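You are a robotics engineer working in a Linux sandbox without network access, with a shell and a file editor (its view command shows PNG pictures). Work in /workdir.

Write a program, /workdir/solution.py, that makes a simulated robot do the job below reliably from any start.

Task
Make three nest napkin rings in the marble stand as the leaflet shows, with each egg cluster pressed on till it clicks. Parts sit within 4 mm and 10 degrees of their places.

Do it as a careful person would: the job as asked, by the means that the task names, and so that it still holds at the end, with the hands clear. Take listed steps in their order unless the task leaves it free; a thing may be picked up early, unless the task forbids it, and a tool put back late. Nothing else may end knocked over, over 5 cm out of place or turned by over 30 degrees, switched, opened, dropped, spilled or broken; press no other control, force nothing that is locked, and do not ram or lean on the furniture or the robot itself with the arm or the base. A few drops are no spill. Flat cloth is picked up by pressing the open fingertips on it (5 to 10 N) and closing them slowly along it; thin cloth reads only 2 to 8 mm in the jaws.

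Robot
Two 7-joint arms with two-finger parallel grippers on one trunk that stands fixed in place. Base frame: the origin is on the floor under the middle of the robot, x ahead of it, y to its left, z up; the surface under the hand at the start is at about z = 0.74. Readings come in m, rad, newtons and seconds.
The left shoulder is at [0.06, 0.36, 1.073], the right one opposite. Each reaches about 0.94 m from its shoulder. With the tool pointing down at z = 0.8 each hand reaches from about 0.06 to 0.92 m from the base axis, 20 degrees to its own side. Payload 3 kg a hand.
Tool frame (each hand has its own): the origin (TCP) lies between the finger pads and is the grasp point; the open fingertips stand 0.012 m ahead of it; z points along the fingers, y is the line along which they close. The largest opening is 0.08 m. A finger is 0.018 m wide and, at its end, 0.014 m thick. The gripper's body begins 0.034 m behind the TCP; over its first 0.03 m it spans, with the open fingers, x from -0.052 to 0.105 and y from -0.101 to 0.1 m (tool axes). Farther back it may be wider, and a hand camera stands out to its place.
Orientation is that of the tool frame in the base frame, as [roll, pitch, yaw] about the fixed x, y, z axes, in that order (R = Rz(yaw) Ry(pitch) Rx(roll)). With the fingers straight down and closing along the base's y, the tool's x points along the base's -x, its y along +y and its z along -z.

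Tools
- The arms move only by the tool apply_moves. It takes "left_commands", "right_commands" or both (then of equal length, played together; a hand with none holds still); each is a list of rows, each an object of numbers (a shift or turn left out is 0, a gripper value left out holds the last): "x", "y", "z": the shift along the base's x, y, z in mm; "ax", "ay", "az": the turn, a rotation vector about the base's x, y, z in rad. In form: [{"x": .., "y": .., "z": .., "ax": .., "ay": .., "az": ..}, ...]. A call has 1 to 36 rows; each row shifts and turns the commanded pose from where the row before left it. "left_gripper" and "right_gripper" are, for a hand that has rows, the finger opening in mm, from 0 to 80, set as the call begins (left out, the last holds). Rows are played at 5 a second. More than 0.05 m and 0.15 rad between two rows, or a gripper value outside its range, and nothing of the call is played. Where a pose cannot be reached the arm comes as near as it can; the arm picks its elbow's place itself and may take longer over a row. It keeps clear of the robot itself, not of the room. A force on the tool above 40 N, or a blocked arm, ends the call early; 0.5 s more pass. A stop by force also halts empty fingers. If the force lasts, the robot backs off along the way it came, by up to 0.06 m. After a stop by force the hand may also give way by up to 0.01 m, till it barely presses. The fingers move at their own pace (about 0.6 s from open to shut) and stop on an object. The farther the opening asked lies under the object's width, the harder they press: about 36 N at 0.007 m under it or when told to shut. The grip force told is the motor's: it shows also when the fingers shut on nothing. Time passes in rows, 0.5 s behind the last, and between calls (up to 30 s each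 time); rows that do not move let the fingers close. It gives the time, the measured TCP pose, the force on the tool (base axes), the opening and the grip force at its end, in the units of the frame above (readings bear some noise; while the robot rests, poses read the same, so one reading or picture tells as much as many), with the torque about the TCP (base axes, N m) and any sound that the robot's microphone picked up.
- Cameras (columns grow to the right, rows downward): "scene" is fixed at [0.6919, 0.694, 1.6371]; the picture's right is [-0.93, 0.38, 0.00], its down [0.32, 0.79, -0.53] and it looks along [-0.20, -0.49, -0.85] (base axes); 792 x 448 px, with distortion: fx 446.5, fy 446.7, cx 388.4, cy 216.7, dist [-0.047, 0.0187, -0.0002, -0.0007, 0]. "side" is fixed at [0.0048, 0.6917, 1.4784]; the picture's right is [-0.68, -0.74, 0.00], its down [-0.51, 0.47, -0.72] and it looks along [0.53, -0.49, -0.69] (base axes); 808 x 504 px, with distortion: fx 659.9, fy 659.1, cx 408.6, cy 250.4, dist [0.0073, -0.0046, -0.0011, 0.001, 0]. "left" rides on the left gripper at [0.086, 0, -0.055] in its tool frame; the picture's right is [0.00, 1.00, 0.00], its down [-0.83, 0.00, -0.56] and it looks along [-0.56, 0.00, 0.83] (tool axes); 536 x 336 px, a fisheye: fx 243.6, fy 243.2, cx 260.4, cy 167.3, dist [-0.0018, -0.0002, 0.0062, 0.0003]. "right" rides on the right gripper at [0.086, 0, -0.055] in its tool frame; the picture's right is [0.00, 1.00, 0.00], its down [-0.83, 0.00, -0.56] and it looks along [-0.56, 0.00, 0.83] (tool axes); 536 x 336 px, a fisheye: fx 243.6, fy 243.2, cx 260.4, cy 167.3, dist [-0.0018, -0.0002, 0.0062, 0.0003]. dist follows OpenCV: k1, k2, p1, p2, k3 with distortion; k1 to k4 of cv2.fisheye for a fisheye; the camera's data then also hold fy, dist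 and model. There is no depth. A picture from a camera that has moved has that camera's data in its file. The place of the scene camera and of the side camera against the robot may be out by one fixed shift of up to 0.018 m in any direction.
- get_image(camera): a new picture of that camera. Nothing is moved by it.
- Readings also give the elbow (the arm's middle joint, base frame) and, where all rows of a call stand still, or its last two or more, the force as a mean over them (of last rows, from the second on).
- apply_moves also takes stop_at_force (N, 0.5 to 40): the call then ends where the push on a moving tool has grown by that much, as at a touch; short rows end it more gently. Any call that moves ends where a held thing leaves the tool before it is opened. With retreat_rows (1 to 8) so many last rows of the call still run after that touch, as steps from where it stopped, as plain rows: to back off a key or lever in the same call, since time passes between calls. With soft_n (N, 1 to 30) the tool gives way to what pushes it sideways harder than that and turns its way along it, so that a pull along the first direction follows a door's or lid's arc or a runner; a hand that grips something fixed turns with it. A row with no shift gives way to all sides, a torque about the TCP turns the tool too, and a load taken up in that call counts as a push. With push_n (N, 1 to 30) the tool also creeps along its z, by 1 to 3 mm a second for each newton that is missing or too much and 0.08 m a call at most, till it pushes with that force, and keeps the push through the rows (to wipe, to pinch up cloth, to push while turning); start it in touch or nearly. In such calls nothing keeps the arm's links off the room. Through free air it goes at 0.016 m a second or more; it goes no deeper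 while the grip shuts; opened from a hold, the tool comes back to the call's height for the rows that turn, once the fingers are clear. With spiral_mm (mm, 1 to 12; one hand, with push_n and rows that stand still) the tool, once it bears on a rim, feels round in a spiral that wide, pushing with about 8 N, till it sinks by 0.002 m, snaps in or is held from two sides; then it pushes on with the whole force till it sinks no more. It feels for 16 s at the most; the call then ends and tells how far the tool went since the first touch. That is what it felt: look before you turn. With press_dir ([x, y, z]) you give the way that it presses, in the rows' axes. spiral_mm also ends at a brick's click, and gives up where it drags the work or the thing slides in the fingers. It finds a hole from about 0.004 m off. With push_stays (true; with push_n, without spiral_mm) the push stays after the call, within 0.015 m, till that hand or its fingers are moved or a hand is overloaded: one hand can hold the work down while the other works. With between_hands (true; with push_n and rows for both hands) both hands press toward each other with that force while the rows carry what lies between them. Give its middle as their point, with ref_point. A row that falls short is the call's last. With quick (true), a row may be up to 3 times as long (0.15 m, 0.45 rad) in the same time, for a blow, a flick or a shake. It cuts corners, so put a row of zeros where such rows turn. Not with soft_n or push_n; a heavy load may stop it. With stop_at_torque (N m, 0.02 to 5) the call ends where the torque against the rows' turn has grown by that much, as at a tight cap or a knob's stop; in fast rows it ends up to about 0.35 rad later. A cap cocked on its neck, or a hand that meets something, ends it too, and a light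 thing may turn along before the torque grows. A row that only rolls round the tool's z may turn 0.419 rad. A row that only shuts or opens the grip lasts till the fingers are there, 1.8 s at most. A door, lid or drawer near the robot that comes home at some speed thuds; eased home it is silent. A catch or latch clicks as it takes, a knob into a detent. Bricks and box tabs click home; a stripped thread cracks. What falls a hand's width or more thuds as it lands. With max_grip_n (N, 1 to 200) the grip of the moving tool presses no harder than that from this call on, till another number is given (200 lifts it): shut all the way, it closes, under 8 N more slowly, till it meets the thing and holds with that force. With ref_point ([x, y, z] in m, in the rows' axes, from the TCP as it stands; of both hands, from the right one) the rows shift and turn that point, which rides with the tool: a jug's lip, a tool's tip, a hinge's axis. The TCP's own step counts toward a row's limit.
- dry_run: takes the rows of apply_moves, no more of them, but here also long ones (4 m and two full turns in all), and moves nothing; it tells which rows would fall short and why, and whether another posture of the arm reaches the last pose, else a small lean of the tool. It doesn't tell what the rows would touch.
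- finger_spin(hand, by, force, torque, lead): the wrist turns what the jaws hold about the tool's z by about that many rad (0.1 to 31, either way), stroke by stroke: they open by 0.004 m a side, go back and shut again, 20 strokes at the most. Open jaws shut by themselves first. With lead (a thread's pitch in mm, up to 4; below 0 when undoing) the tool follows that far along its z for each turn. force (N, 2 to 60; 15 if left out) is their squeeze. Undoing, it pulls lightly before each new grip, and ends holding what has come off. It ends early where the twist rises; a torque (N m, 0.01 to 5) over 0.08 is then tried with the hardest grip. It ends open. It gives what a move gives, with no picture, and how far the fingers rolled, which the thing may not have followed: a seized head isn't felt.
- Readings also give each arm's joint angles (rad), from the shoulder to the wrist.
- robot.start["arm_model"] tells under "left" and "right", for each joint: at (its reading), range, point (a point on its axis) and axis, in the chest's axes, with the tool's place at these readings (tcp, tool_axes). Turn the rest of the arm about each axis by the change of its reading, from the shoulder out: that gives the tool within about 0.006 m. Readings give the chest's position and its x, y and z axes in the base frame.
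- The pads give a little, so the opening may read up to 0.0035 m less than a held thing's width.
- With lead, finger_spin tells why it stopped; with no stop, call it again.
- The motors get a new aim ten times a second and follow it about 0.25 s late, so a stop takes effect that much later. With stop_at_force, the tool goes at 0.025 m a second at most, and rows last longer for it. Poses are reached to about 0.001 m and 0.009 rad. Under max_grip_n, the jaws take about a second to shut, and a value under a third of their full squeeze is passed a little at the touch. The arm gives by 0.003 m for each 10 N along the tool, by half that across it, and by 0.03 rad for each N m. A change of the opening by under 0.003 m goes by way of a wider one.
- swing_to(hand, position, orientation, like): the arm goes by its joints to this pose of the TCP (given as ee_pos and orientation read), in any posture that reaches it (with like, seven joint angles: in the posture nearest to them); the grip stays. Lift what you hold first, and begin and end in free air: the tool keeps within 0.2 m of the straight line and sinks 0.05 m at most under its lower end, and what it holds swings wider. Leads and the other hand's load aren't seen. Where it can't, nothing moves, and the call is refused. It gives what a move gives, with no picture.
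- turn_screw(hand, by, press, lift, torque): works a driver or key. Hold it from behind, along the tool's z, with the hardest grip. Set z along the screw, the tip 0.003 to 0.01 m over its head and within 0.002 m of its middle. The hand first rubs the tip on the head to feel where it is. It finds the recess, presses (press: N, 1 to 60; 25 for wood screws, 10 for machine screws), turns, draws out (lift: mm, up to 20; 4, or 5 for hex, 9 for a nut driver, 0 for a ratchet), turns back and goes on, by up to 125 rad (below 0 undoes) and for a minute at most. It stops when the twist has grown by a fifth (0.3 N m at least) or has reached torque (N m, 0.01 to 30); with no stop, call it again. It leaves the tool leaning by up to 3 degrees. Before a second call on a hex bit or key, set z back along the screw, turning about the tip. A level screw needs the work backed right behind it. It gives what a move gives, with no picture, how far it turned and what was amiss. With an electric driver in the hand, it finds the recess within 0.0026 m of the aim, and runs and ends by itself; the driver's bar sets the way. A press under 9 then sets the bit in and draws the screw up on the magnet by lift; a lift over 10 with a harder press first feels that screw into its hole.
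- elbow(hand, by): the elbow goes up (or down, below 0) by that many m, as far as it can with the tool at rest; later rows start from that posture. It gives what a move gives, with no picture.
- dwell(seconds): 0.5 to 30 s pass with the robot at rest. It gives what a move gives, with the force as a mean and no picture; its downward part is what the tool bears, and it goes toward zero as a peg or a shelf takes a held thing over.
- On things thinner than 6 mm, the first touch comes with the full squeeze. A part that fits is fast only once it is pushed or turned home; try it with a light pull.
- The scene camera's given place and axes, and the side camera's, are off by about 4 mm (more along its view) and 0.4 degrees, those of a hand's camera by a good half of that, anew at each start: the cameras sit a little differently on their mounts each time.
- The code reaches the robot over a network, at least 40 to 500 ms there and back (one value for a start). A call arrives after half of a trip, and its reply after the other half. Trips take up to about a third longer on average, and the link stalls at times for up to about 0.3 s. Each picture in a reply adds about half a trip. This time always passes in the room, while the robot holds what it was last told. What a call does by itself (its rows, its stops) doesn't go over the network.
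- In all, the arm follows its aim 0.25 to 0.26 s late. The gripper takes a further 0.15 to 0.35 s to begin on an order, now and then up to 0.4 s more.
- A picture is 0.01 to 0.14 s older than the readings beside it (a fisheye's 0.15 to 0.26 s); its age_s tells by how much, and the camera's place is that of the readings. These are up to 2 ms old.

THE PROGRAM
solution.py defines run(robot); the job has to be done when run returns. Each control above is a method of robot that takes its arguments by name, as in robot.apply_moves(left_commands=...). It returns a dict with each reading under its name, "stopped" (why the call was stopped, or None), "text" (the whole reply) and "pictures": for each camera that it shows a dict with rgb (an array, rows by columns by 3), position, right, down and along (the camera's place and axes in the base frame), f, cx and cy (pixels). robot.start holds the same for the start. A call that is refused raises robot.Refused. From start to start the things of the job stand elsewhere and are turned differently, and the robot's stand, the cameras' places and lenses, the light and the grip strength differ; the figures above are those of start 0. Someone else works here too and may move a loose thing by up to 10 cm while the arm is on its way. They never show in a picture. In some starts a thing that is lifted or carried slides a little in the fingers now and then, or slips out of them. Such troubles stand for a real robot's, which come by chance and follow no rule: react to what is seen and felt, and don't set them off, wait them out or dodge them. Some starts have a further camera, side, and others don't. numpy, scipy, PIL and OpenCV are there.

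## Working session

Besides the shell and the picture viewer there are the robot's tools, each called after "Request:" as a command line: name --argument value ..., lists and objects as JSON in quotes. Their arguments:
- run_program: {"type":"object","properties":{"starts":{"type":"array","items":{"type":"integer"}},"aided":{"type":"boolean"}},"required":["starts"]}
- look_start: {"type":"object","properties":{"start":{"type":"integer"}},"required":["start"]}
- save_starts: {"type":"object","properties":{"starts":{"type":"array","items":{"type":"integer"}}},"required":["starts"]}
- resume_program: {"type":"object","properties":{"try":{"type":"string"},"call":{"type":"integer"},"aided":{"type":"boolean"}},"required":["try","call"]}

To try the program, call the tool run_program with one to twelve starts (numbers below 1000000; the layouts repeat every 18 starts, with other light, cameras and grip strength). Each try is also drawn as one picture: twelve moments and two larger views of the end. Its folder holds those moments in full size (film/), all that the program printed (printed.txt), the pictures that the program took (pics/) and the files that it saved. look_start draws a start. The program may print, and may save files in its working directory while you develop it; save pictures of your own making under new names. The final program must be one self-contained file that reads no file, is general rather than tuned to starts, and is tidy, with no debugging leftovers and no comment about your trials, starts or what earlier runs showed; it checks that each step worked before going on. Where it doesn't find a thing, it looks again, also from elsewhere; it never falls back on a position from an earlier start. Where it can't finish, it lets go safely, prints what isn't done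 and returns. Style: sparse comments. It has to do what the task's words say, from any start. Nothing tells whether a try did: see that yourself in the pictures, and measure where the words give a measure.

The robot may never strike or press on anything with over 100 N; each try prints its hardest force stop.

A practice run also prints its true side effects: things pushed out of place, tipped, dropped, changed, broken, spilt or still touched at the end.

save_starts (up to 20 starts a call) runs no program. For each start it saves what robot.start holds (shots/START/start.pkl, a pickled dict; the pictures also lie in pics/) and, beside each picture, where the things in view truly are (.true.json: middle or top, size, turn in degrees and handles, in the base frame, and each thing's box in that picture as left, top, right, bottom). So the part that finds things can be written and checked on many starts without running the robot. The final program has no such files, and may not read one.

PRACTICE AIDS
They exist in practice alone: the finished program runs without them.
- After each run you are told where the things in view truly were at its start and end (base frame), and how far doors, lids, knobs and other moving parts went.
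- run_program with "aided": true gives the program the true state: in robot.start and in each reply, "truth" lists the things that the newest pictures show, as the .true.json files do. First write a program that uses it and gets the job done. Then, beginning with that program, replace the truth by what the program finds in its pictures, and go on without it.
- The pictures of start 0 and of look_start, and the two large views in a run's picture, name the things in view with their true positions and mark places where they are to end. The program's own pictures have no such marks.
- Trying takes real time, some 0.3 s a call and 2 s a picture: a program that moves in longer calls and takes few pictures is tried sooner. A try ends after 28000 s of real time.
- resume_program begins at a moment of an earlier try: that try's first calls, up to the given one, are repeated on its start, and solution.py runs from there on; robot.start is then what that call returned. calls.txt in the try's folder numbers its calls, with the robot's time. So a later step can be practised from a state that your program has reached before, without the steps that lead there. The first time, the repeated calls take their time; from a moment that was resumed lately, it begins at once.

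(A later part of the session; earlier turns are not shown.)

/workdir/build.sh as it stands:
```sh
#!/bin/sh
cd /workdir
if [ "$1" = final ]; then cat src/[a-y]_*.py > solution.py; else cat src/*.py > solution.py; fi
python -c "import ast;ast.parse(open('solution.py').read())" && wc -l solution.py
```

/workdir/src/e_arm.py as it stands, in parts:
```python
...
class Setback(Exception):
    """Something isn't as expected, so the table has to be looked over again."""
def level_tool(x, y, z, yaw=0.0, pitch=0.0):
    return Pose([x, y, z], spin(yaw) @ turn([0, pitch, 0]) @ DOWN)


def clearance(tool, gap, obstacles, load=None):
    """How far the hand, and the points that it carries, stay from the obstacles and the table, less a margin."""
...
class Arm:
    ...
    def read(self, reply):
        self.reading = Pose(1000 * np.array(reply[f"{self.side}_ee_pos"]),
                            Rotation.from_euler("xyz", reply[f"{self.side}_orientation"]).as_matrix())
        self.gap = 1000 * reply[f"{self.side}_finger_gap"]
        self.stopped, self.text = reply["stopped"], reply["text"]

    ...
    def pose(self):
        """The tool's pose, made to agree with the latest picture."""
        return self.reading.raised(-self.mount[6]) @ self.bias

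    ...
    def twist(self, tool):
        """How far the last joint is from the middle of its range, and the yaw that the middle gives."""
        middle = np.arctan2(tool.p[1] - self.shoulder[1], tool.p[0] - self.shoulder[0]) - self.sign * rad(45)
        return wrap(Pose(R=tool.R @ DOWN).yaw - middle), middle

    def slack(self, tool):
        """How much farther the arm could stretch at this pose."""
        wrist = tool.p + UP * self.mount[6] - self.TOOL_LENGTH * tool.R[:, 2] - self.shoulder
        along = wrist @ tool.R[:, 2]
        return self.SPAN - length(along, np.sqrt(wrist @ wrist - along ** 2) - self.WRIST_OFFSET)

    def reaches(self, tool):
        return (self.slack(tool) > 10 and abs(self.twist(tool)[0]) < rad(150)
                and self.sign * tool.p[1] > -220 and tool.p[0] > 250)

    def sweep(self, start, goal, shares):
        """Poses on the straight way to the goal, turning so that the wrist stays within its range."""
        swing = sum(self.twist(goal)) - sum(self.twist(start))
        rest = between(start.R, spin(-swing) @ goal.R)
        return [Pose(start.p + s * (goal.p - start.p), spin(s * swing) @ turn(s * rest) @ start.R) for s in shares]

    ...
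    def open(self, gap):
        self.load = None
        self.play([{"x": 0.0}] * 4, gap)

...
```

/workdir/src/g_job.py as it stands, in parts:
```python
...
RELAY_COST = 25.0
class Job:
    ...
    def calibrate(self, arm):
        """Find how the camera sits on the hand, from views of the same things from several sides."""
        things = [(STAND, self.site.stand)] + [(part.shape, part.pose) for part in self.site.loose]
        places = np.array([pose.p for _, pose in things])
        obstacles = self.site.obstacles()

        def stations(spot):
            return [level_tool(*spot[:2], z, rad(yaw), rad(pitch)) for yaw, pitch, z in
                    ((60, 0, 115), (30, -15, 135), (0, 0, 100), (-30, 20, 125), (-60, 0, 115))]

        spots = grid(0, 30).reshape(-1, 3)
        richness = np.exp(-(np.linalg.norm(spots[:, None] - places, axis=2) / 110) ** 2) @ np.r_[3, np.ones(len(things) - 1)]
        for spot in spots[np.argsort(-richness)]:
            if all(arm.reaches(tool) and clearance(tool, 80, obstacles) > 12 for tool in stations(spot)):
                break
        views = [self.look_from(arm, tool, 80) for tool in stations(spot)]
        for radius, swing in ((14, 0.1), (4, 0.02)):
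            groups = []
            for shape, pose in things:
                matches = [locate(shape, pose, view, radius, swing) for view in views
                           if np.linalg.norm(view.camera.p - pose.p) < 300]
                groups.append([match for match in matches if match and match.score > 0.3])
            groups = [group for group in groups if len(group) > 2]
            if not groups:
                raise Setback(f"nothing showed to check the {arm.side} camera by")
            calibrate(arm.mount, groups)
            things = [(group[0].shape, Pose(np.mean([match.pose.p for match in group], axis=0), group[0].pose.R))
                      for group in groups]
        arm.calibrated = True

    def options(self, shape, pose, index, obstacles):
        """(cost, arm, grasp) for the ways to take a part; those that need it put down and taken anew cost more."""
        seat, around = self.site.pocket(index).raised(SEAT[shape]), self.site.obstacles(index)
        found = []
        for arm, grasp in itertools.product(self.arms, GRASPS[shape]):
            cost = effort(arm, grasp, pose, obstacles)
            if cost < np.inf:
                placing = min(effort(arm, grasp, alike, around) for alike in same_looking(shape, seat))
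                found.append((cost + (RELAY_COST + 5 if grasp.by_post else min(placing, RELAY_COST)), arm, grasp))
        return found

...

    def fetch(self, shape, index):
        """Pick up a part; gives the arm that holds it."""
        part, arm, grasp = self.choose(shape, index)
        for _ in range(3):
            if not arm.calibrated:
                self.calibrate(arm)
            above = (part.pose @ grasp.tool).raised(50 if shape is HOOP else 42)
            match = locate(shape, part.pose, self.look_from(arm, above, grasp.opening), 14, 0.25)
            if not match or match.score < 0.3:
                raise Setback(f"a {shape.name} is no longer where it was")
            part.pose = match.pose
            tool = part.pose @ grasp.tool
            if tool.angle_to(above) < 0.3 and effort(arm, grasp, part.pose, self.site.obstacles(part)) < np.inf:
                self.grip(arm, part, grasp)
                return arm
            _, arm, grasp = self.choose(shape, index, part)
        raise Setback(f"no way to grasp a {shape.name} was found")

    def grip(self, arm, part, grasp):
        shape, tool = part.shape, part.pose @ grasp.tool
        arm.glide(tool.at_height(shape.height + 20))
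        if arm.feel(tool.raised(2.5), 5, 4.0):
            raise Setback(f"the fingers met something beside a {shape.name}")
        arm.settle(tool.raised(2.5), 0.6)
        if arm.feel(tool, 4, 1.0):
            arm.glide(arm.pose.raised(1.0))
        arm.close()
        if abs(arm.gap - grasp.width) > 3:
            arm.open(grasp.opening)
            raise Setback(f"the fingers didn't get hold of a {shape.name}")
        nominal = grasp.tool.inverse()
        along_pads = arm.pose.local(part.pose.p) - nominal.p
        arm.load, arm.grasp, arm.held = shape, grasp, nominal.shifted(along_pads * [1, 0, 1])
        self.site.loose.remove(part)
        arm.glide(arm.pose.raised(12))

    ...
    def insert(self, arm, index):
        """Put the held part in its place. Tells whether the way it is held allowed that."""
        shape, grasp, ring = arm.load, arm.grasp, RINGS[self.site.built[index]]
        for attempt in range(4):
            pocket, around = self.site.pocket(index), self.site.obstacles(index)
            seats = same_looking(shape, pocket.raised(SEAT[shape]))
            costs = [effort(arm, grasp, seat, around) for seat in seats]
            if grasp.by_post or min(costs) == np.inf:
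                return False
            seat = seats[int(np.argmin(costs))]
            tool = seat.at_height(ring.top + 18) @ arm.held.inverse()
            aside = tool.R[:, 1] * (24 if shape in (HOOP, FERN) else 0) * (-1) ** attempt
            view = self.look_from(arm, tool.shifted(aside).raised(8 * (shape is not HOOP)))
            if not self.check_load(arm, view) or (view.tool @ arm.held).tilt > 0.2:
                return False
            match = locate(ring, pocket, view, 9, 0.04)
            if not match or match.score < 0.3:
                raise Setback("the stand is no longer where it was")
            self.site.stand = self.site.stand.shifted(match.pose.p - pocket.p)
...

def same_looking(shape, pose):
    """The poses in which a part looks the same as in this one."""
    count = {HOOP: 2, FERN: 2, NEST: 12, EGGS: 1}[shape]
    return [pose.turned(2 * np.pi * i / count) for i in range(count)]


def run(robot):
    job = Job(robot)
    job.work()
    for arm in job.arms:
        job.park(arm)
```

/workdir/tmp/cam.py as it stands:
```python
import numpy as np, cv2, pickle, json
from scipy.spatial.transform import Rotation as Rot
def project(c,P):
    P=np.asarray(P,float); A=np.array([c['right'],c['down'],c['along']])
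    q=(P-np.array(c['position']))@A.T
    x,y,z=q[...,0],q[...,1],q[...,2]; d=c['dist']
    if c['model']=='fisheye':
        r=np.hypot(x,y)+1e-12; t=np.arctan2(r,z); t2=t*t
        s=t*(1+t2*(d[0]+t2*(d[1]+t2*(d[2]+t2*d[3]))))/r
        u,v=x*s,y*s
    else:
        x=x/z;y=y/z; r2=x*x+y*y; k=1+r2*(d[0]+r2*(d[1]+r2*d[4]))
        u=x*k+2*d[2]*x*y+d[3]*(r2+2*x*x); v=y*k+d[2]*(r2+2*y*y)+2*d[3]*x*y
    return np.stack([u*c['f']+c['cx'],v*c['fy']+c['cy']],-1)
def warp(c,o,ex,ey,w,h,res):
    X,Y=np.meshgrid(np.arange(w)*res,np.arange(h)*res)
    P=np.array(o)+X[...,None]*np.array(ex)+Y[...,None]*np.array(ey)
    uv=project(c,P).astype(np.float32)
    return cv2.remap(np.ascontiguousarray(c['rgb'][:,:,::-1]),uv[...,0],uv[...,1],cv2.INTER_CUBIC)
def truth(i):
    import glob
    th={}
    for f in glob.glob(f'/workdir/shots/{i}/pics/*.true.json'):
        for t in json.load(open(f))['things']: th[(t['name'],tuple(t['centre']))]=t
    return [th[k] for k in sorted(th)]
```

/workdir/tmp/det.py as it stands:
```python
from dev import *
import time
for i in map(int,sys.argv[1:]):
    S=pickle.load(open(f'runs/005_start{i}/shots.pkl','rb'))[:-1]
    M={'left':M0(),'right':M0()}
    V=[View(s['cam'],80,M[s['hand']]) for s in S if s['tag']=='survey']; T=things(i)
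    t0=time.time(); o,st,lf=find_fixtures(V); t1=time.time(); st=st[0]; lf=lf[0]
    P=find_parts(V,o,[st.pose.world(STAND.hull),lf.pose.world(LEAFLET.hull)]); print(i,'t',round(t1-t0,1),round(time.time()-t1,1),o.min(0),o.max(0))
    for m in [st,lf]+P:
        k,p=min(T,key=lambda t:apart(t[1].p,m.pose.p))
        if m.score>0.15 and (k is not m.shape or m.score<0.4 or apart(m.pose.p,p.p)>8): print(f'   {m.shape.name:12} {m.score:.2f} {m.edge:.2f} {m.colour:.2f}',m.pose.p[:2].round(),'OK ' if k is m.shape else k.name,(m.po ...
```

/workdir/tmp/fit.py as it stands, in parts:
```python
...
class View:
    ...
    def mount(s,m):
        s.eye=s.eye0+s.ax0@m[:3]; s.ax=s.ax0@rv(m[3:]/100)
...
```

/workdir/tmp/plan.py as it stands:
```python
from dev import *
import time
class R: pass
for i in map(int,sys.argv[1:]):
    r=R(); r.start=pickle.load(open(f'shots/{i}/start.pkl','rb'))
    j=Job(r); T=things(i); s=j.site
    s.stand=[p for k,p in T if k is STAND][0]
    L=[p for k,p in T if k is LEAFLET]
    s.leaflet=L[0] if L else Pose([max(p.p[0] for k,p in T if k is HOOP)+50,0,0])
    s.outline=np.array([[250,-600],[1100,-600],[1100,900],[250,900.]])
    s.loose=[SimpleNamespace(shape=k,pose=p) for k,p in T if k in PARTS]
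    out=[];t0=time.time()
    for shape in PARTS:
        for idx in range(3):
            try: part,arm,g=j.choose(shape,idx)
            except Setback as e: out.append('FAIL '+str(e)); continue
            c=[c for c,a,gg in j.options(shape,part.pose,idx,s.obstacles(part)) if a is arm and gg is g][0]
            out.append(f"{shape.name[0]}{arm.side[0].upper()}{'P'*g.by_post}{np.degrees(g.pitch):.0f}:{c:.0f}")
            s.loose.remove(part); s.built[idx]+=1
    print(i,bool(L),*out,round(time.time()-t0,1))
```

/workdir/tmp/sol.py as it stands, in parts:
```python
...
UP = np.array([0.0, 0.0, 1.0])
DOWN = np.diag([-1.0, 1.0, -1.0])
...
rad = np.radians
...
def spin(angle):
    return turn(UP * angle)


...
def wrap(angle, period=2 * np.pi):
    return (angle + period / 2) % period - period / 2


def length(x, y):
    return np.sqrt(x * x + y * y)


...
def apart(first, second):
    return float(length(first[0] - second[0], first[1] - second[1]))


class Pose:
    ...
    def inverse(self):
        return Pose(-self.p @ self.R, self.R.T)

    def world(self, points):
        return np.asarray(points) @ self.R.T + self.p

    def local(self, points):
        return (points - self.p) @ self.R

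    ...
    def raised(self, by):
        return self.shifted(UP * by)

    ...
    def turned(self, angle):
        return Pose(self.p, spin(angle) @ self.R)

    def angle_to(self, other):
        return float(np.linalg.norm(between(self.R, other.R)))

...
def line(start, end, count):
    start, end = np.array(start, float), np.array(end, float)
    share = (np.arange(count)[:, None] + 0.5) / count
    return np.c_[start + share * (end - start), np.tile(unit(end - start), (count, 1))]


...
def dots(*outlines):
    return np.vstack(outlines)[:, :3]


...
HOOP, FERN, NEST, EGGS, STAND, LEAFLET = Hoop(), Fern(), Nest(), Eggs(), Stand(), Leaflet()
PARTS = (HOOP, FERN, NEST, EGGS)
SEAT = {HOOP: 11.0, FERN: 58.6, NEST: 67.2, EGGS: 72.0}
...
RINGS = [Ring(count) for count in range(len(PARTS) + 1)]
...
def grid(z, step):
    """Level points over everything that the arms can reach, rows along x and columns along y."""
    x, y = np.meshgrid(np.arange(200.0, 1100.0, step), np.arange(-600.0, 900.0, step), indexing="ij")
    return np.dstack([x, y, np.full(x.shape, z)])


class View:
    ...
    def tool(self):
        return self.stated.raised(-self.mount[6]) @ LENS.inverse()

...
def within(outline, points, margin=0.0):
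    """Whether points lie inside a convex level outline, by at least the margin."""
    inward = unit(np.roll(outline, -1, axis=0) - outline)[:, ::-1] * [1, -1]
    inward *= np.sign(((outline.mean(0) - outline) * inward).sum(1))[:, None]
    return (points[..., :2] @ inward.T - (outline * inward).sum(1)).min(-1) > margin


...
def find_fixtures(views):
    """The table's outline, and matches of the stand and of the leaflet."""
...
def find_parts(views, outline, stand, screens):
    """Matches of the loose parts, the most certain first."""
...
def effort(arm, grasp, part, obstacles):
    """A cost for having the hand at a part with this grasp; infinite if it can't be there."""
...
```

View /workdir/tmp/a.png

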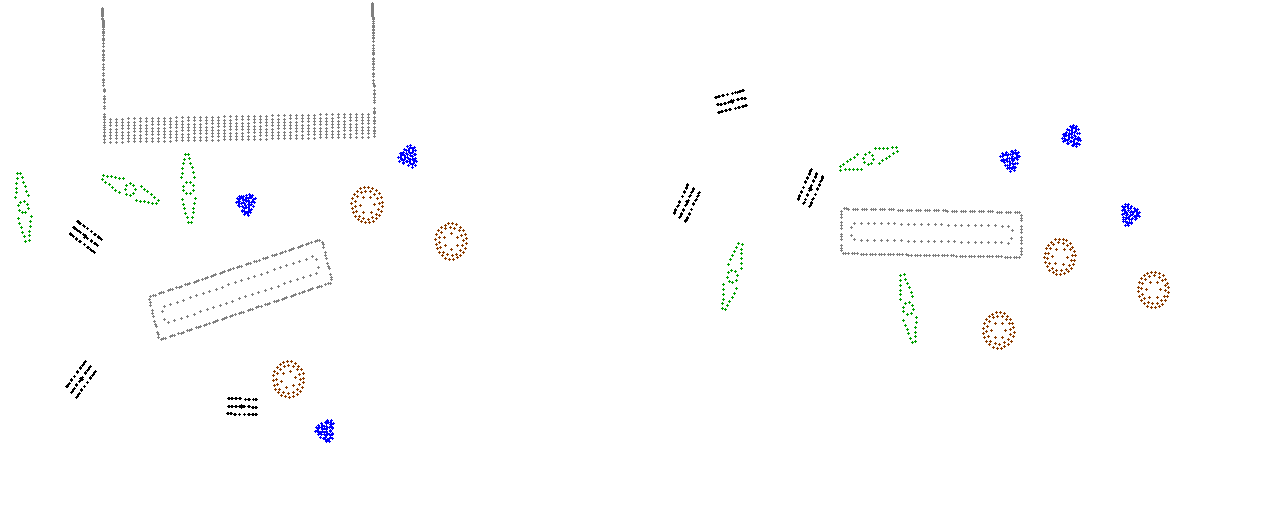

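```bash
cd /workdir && cat > src/f_site.py <<'E'


# Grasps, and what is known of the table.

class Grasp:
    """The tool's pose in a part's frame as it comes in and once it has closed.

    The two differ in a skewed grasp, where the closing fingers turn the part.
    """

    def __init__(self, width, opening, tips, yaw, pitch, aside=0.0, skew=0.0, by_post=False):
        self.width, self.opening, self.by_post = width, opening, by_post
        contact = level_tool(0, 0, tips + 5 * np.cos(pitch) + 9 * abs(np.sin(pitch)), yaw, pitch)
        self.closed = contact @ Pose([0, aside, -7])
        self.tool = Pose(R=spin(skew)) @ self.closed
        self.cost = 20 * abs(pitch) + (8 + 8 * abs(skew) if skew else 0)


def all_grasps(width, opening, tips, yaws, **special):
    return [Grasp(width, opening, tips, yaw, pitch, **special) for yaw in rad(yaws) for pitch in rad([0, -12, 12, -22, 22])]


GRASPS = {
    HOOP: all_grasps(22, 46, 32, [0, 180]) + all_grasps(4, 24, 50, np.arange(0, 360, 30), by_post=True),
    FERN: [grasp for skew, opening in ((0, 34), (-25, 52), (25, 52), (-47, 70), (47, 70))
           for grasp in all_grasps(17, opening, 1.5, [90, 270], skew=rad(skew))],
    NEST: all_grasps(49.5, 70, 2.5, np.arange(0, 360, 20)),
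    EGGS: all_grasps(27.5, 50, 10.5, [30, 150, 270], aside=2.3) + all_grasps(27.5, 50, 10.5, [90, 210, 330], aside=-2.3),
}


def cheapest(candidates, bound, cost):
    """The least cost and its candidate. The bound is a quick estimate that never exceeds the cost."""
    best = np.inf, None
    for estimate, candidate in sorted(((bound(candidate), candidate) for candidate in candidates), key=lambda pair: pair[0]):
        if estimate >= best[0]:
            break
        best = min(best, (cost(candidate), candidate), key=lambda pair: pair[0])
    return best


def crowding(tool, opening, obstacles):
    """A cost for how near the hand comes to things on its way down to this pose; infinite if it would touch."""
    near = obstacles[length(*(obstacles - tool.p).T[:2]) < 220]
    room = clearance(tool, opening, np.vstack([near - UP * z for z in (0, 15, 40)]))
    return max(0.0, 10 - room) if room > 1 else np.inf


class Site:
    def __init__(self):
        self.stand = self.leaflet = self.outline = None
        self.loose = []
        self.built = [0] * len(STAND.pockets)

    def pocket(self, index):
        return self.stand @ Pose([STAND.pockets[index], 0, 0])

    def seats(self, shape, index):
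        """The poses in which a part looks as it does in the leaflet."""
        count = {HOOP: 2, FERN: 2, NEST: 12, EGGS: 1}[shape]
        seat = self.pocket(index).raised(SEAT[shape])
        return [seat.turned(2 * np.pi * i / count) for i in range(count)]

    def fixtures(self, but=None):
        rings = [self.pocket(i).world(RINGS[count].hull) for i, count in enumerate(self.built) if i != but]
        return [self.stand.world(STAND.hull), self.leaflet.world(LEAFLET.hull), *rings]

    def obstacles(self, but=None):
        """Points on everything, but for one loose part or the ring in one pocket. The table's far edges count as walls."""
        if self.leaflet is None:
            return np.zeros((0, 3))
        edge = dots(*(line([*a, 0], [*b, 0], int(apart(a, b) / 15) + 1)
                      for a, b in zip(self.outline, np.roll(self.outline, 1, axis=0))))
        walls = [edge[edge[:, 0] > self.outline[:, 0].min() + 100] + UP * z for z in range(0, 161, 40)]
        parts = [part.pose.world(part.shape.hull) for part in self.loose if part is not but]
        return np.vstack(self.fixtures(but) + walls + parts)

    def update(self, views):
        outline, stands, leaflets = find_fixtures(views)
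        for name, matches in (("stand", stands), ("leaflet", leaflets)):
            if not matches or matches[0].score < 0.4:
                raise Setback(f"the {name} wasn't found")
        stand, heading = stands[0].pose, self.stand.yaw if self.stand else rad(-60)
        self.stand = stand.turned(wrap(stand.yaw - heading, np.pi) + heading - stand.yaw)
        self.leaflet, self.outline = leaflets[0].pose, outline
        self.loose = find_parts(views, outline, self.stand, self.fixtures())

    def free_spots(self):
        """Places on the table to put a part down, those with room and near the middle first."""
        spots, obstacles = grid(0, 25).reshape(-1, 3), self.obstacles()
        spots = spots[within(self.outline, spots, 90) & (spots[:, 0] > 360)]
        room = cKDTree(obstacles[:, :2]).query(spots[:, :2])[0]
        merit = np.minimum(room, 85) - 0.08 * length(spots[:, 0] - 520, spots[:, 1] - self.stand.p[1] / 2)
        return [spots[i] for i in np.argsort(-merit) if room[i] > 58]
E
python - <<'E'
s=open('/workdir/src/e_arm.py').read()
a=s.index("    def slack(self"); b=s.index("    def sweep(self")
s=s[:a]+'''    def strain(self, tool):
        """A cost for how near this pose is to the arm's limits; infinite beyond them."""
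        wrist = tool.p + UP * self.mount[6] - self.TOOL_LENGTH * tool.R[:, 2] - self.shoulder
        along = wrist @ tool.R[:, 2]
        slack = self.SPAN - length(along, np.sqrt(wrist @ wrist - along ** 2) - self.WRIST_OFFSET)
        twist = abs(self.twist(tool)[0])
        if slack < 10 or twist > rad(150) or self.sign * tool.p[1] < -220 or tool.p[0] < 250:
            return np.inf
        return 0.12 * max(0.0, 50 - slack) + 0.4 * twist ** 2

'''+s[b:]
s=s.replace("return wrap(Pose(R=tool.R @ DOWN).yaw - middle), middle","return wrap(np.arctan2(-tool.R[1, 0], -tool.R[0, 0]) - middle), middle")
open('/workdir/src/e_arm.py','w').write(s)

s=open('/workdir/src/g_job.py').read()
s=s.replace("all(arm.reaches(tool) and clearance","all(arm.strain(tool) < 8 and clearance")
a=s.index("    def options(self"); b=s.index("    def fetch(self")
s=s[:a]+'''    def best_seat(self, arm, shape, hold, opening, index):
        """The cost and the pose for placing a part when the tool has the pose hold in its frame."""
        around = self.site.obstacles(index)
        return cheapest(self.site.seats(shape, index), lambda seat: arm.strain(seat @ hold),
                        lambda seat: arm.strain(seat @ hold) + crowding(seat @ hold, opening, around))

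    def best_way(self, parts, index):
        """The cost, and the part, arm and grasp, for filling a place. One that needs a regrasp costs more."""
        def bound(way):
            part, arm, grasp = way
            return (arm.strain(part.pose @ grasp.tool) + grasp.cost + RELAY_COST * grasp.by_post
                    + 0.005 * np.linalg.norm(arm.pose.p - part.pose.p))

        def cost(way):
            part, arm, grasp = way
            taking = bound(way) + crowding(part.pose @ grasp.tool, grasp.opening, obstacles[id(part)])
            if taking == np.inf or grasp.by_post:
                return taking
            return taking + min(RELAY_COST, self.best_seat(arm, part.shape, grasp.closed, grasp.width + 14, index)[0])

        obstacles = {id(part): self.site.obstacles(part) for part in parts}
        return cheapest([(part, arm, grasp) for part in parts for arm in self.arms for grasp in GRASPS[part.shape]], bound, cost)

    def choose(self, shape, index, only=None):
        needed = sum(count <= PARTS.index(shape) for count in self.site.built)
        cost, way = self.best_way([only] if only else [part for part in self.site.loose if part.shape is shape][:needed], index)
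        if cost == np.inf:
            raise Setback(f"no {shape.name} was found within reach")
        return way

'''+s[b:]
s=s.replace("if tool.angle_to(above) < 0.3 and effort(arm, grasp, part.pose, self.site.obstacles(part)) < np.inf:",
"if tool.angle_to(above) < 0.3 and crowding(tool, grasp.opening, self.site.obstacles(part)) < np.inf:")
s=s.replace('''        nominal = grasp.tool.inverse()
        along_pads = arm.pose.local(part.pose.p) - nominal.p
''','''        nominal = grasp.closed.inverse()
        along_pads = arm.pose.local(part.pose.p) - nominal.p
''')
s=s.replace('''                cost = effort(arm, grasp, pose, obstacles)
                if cost < np.inf:
                    onward = min((option[0] for option in self.options(shape, pose, index, obstacles)), default=np.inf)
''','''                tool = pose @ grasp.closed
                cost = arm.strain(tool) + crowding(tool, grasp.opening, obstacles)
                if cost < np.inf:
                    onward = self.best_way([SimpleNamespace(shape=shape, pose=pose)], index)[0]
''')
s=s.replace('''            pocket, around = self.site.pocket(index), self.site.obstacles(index)
            seats = same_looking(shape, pocket.raised(SEAT[shape]))
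            costs = [effort(arm, grasp, seat, around) for seat in seats]
            if grasp.by_post or min(costs) == np.inf:
                return False
            seat = seats[int(np.argmin(costs))]
''','''            pocket = self.site.pocket(index)
            cost, seat = self.best_seat(arm, shape, arm.held.inverse(), grasp.width + 14, index)
            if grasp.by_post or cost == np.inf:
                return False
''')
s=s.replace('''                arm.open(grasp.opening)
                self.site.built''','''                arm.open(grasp.width + 14)
                self.site.built''')
a=s.index("def same_looking"); b=s.index("def run(")
s=s[:a]+s[b:]
open('/workdir/src/g_job.py','w').write(s)
s=open('/workdir/tmp/plan.py').read()
s=s.replace("s.leaflet=L[0] if L else Pose([max(p.p[0] for k,p in T if k is HOOP)+50,0,0])","s.leaflet=L[0] if L else Pose([*{0:(824,238),1:(864,46),2:(804,241),3:(815,68),12:(865,200),13:(800,200),17:(865,200)}[i],0],spin(rad({0:3}.get(i,0))))")
s=s.replace("c=[c for c,a,gg in j.options(shape,part.pose,idx,s.obstacles(part)) if a is arm and gg is g][0]","c=j.best_way([part],idx)[0]").replace("{np.degrees(g.pitch):.0f}","{180-np.degrees(g.tool.tilt):.0f}{'S'*(g.tool.angle_to(g.closed)>.1)}")
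open('/workdir/tmp/plan.py','w').write(s)
E
python tmp/plan.py $(seq 0 17); python - <<'E'
import sys; sys.path.insert(0,'/workdir/tmp')
from dev import *
for g in GRASPS[EGGS][::5]:
    q=g.closed.local(EGGS.centres); print(q[:,1].min()-7.4,q[:,1].max()+7.4,g.closed.p)
E
```

```text
0 False hL0:2 hL0:3 hL0:3 fL0:3 fL0:3 fL0:3 nL0:3 nL12:6 nL22:14 eL0:2 eL0:3 eL0:3 1.9
1 False hL0:2 hL0:3 hLP12:34 fL0:2 fL0:4 fL0S:17 nL0:2 nR0:4 nR12:7 eL0:3 eR12:12 eR22:18 1.7
2 False hL0:2 hL0:3 hLP0:27 fL0:3 fL0:3 fL0:3 nR0:2 nL0:2 nL0:2 eR0:2 eL0:4 eL12:6 1.5
3 False hL0:2 hL0:2 hL0:3 fL0:3 fL0:3 fL0:4 nR0:1 nR0:2 nL0:2 eR0:2 eR12:10 eR22:16 1.4
4 True hL0:2 hL0:3 hL0:3 fL0:2 fL0:2 fL0:2 nR0:2 nR0:2 nR12:10 eR0:3 eR0:4 eR22:39 1.0
5 True hL0:2 hL0:2 hL0:3 fL0:2 fL0:3 fL12:10 nR0:4 nR0:2 nL0:6 eL0:4 eL0:5 eR0:10 1.5
6 True hL0:2 hL0:2 hR12:6 fL0:2 fL0:3 fL22:16 nL0:2 nR0:1 nL0:2 eL0:7 eR0:3 eR0:3 1.1
7 True hL0:1 hL0:2 hL0:2 fL0:2 fL0:3 fL0:4 nL0:2 nL0:2 nR0:5 eL12:7 eR0:3 eR12:13 0.6
8 True hL0:2 hL0:2 hL0:2 fL0:2 fL0:3 fR0:6 nL0:2 nR0:2 nR12:7 eR0:2 eR0:3 eR0:4 1.0
9 True hL0:2 hL22:19 hLP0:27 fL0:2 fL0:2 fL0:3 nL0:2 nL0:3 nL12:11 eL0:3 eL0:3 eL0:3 1.3
10 True hL0:2 hL0:2 hLP0:27 fL0:2 fL0:2 fL0:3 nL0:2 nL0:3 nR12:11 eL0:2 eL0:3 eR0:3 0.8
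11 True hL0:2 hL0:3 hL0:3 fL0:2 fL0:3 fL0:3 nR0:2 nR0:2 nR12:6 eL0:2 eL0:2 eL0:4 0.6
12 False hL0:2 hL0:3 hL0:9 fL0:2 fL0:3 fL0:3 nL0:2 nR12:8 nR22:13 eL0:3 eL0:3 eR0:4 0.8
13 False hL0:2 hL0:2 hLP0:27 fL0:2 fL0:2 fL0:3 nL0:2 nL0:3 nL0:6 eL0:2 eL0:2 eL22:14 1.7
14 True hL0:2 hL0:2 hLP0:27 fL0:2 fL0:3 fL0:3 nR0:3 nR0:2 nL0:5 eL0:3 eR0:2 eR22:15 1.7
15 True hL0:2 hL0:2 hL0:3 fL0:2 fL0:3 fL0S:17 nL0:2 nL0:2 nL0:3 eL0:4 eL0:4 eR12:10 1.7
16 True hL0:3 hL0:3 hL0:3 fL0:2 fL0:2 fL0:3 nR0:2 nL0:2 nR0:2 eR0:2 eR0:2 eR0:9 1.2
17 False hL0:2 hL0:2 hLP12:34 fL0:2 fL0:3 fL0S:21 nL0:2 nL0:2 nR0:2 eL12:11 eL0:12 eR12:11 2.2
-14.375000000000004 14.45 [-1.15  1.99 22.5 ]
-14.375 14.450000000000001 [-1.15 -1.99 22.5 ]
-14.375000000000004 14.45 [ 2.3 -0.  22.5]
-14.45 14.375000000000004 [ 2.3 -0.  22.5]
-14.45 14.375000000000004 [-1.15  1.99 22.5 ]
-14.45 14.375000000000004 [-1.15 -1.99 22.5 ]
```

```bash
cd /workdir && ./build.sh
```

```text
1264 solution.py
```

Request:
run_program --starts '[23,20]' --aided true

```text
start 23: the program ran to its end; ended at 717 s after 352 calls; force stops 0; side effects: nr nest2 is still touched; picture: runs/007_start23/film.png
truly, at the start (base frame, m): marble stand middle [0.601, 0.101, 0.751], turned -90.0 degrees; steel hoop middle [0.454, 0.248, 0.773], turned 129.0 degrees; fern sprig middle [0.745, 0.421, 0.744], turned 0.0 degrees; twig nest middle [0.654, -0.181, 0.747], turned 81.0 degrees; steel hoop middle [0.7, 0.385, 0.773], turned 82.0 degrees; fern sprig middle [0.588, 0.327, 0.744], turned 165.0 degrees; twig nest middle [0.614, -0.308, 0.747], turned -26.0 degrees; steel hoop middle [0.529, 0.07, 0.773], turned 66.0 degrees; fern sprig middle [0.622, 0.474, 0.744], turned 134.0 degrees; twig nest middle [0.694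, 0.221, 0.747], turned -82.0 degrees; egg cluster middle [0.533, -0.076, 0.753], turned 85.0 degrees; egg cluster middle [0.512, -0.213, 0.753], turned 8.0 degrees; egg cluster middle [0.697, 0.072, 0.753], turned -16.0 degrees; leaflet middle [0.901, 0.17, 0.873], turned -91.0 degrees
truly, at the end (base frame, m): marble stand middle [0.601, 0.101, 0.751], turned -90.0 degrees; steel hoop middle [0.602, 0.2, 0.784], turned 90.0 degrees; fern sprig middle [0.544, 0.011, 0.754], turned 129.0 degrees; twig nest middle [0.602, 0.101, 0.814], turned 111.0 degrees; steel hoop middle [0.601, 0.0, 0.784], turned 90.0 degrees; fern sprig middle [0.602, 0.2, 0.803], turned -91.0 degrees; twig nest middle [0.602, 0.2, 0.814], turned 4.0 degrees; steel hoop middle [0.601, 0.101, 0.784], turned 89.0 degrees; fern sprig middle [0.601, 0.101, 0.803], turned 90.0 degrees; twig nest middle [0.362, 0.44, 1.011], turned -64.0 degrees; egg cluster middle [0.533, -0.076, 0.753], turned 85.0 degrees; egg cluster middle [0.512, -0.213, 0.753], turned 8.0 degrees; egg cluster middle [0.697, 0.072, 0.753], turned -16.0 degrees
the stand is no longer where it was
the stand wasn't found
the stand wasn't found
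the stand wasn't found
the stand wasn't found
the stand wasn't found
the stand wasn't found
calls 352 pics 78 clock 717.0 cpu 68

start 20: the program ran to its end; ended at 534 s after 221 calls; force stops 0; side effects: none; picture: runs/007_start20/film.png
truly, at the start (base frame, m): marble stand middle [0.578, 0.223, 0.751], turned 104.0 degrees; steel hoop middle [0.604, 0.552, 0.773], turned 67.0 degrees; fern sprig middle [0.444, 0.241, 0.744], turned -71.0 degrees; twig nest middle [0.522, -0.025, 0.747], turned -99.0 degrees; steel hoop middle [0.539, 0.421, 0.773], turned -116.0 degrees; fern sprig middle [0.718, 0.461, 0.744], turned -99.0 degrees; twig nest middle [0.469, -0.18, 0.747], turned 42.0 degrees; steel hoop middle [0.743, 0.252, 0.773], turned -98.0 degrees; fern sprig middle [0.355, 0.358, 0.744], turned 165.0 degrees; twig nest middle [0.738, 0.157, 0.747], turned -29.0 degrees; egg cluster middle [0.464, 0.124, 0.753], turned -58.0 degrees; egg cluster middle [0.634, 0.008, 0.753], turned 56.0 degrees; egg cluster middle [0.69, 0.282, 0.753], turned -172.0 degrees
truly, at the end (base frame, m): marble stand middle [0.578, 0.223, 0.751], turned 104.0 degrees; steel hoop middle [0.578, 0.223, 0.784], turned 104.0 degrees; fern sprig middle [0.444, 0.241, 0.744], turned -71.0 degrees; twig nest middle [0.522, -0.025, 0.747], turned -99.0 degrees; steel hoop middle [0.553, 0.32, 0.784], turned -76.0 degrees; fern sprig middle [0.718, 0.461, 0.744], turned -99.0 degrees; twig nest middle [0.469, -0.18, 0.747], turned 42.0 degrees; steel hoop middle [0.743, 0.252, 0.773], turned -98.0 degrees; fern sprig middle [0.355, 0.358, 0.744], turned 165.0 degrees; twig nest middle [0.738, 0.157, 0.747], turned -29.0 degrees; egg cluster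 middle [0.464, 0.124, 0.753], turned -58.0 degrees; egg cluster middle [0.634, 0.008, 0.753], turned 56.0 degrees; egg cluster middle [0.69, 0.282, 0.753], turned -172.0 degrees
a hoop is no longer where it was
a hoop is no longer where it was
a hoop is no longer where it was
a hoop is no longer where it was
a hoop is no longer where it was
a hoop is no longer where it was
a hoop is no longer where it was
calls 221 pics 60 clock 533.9 cpu 90
```

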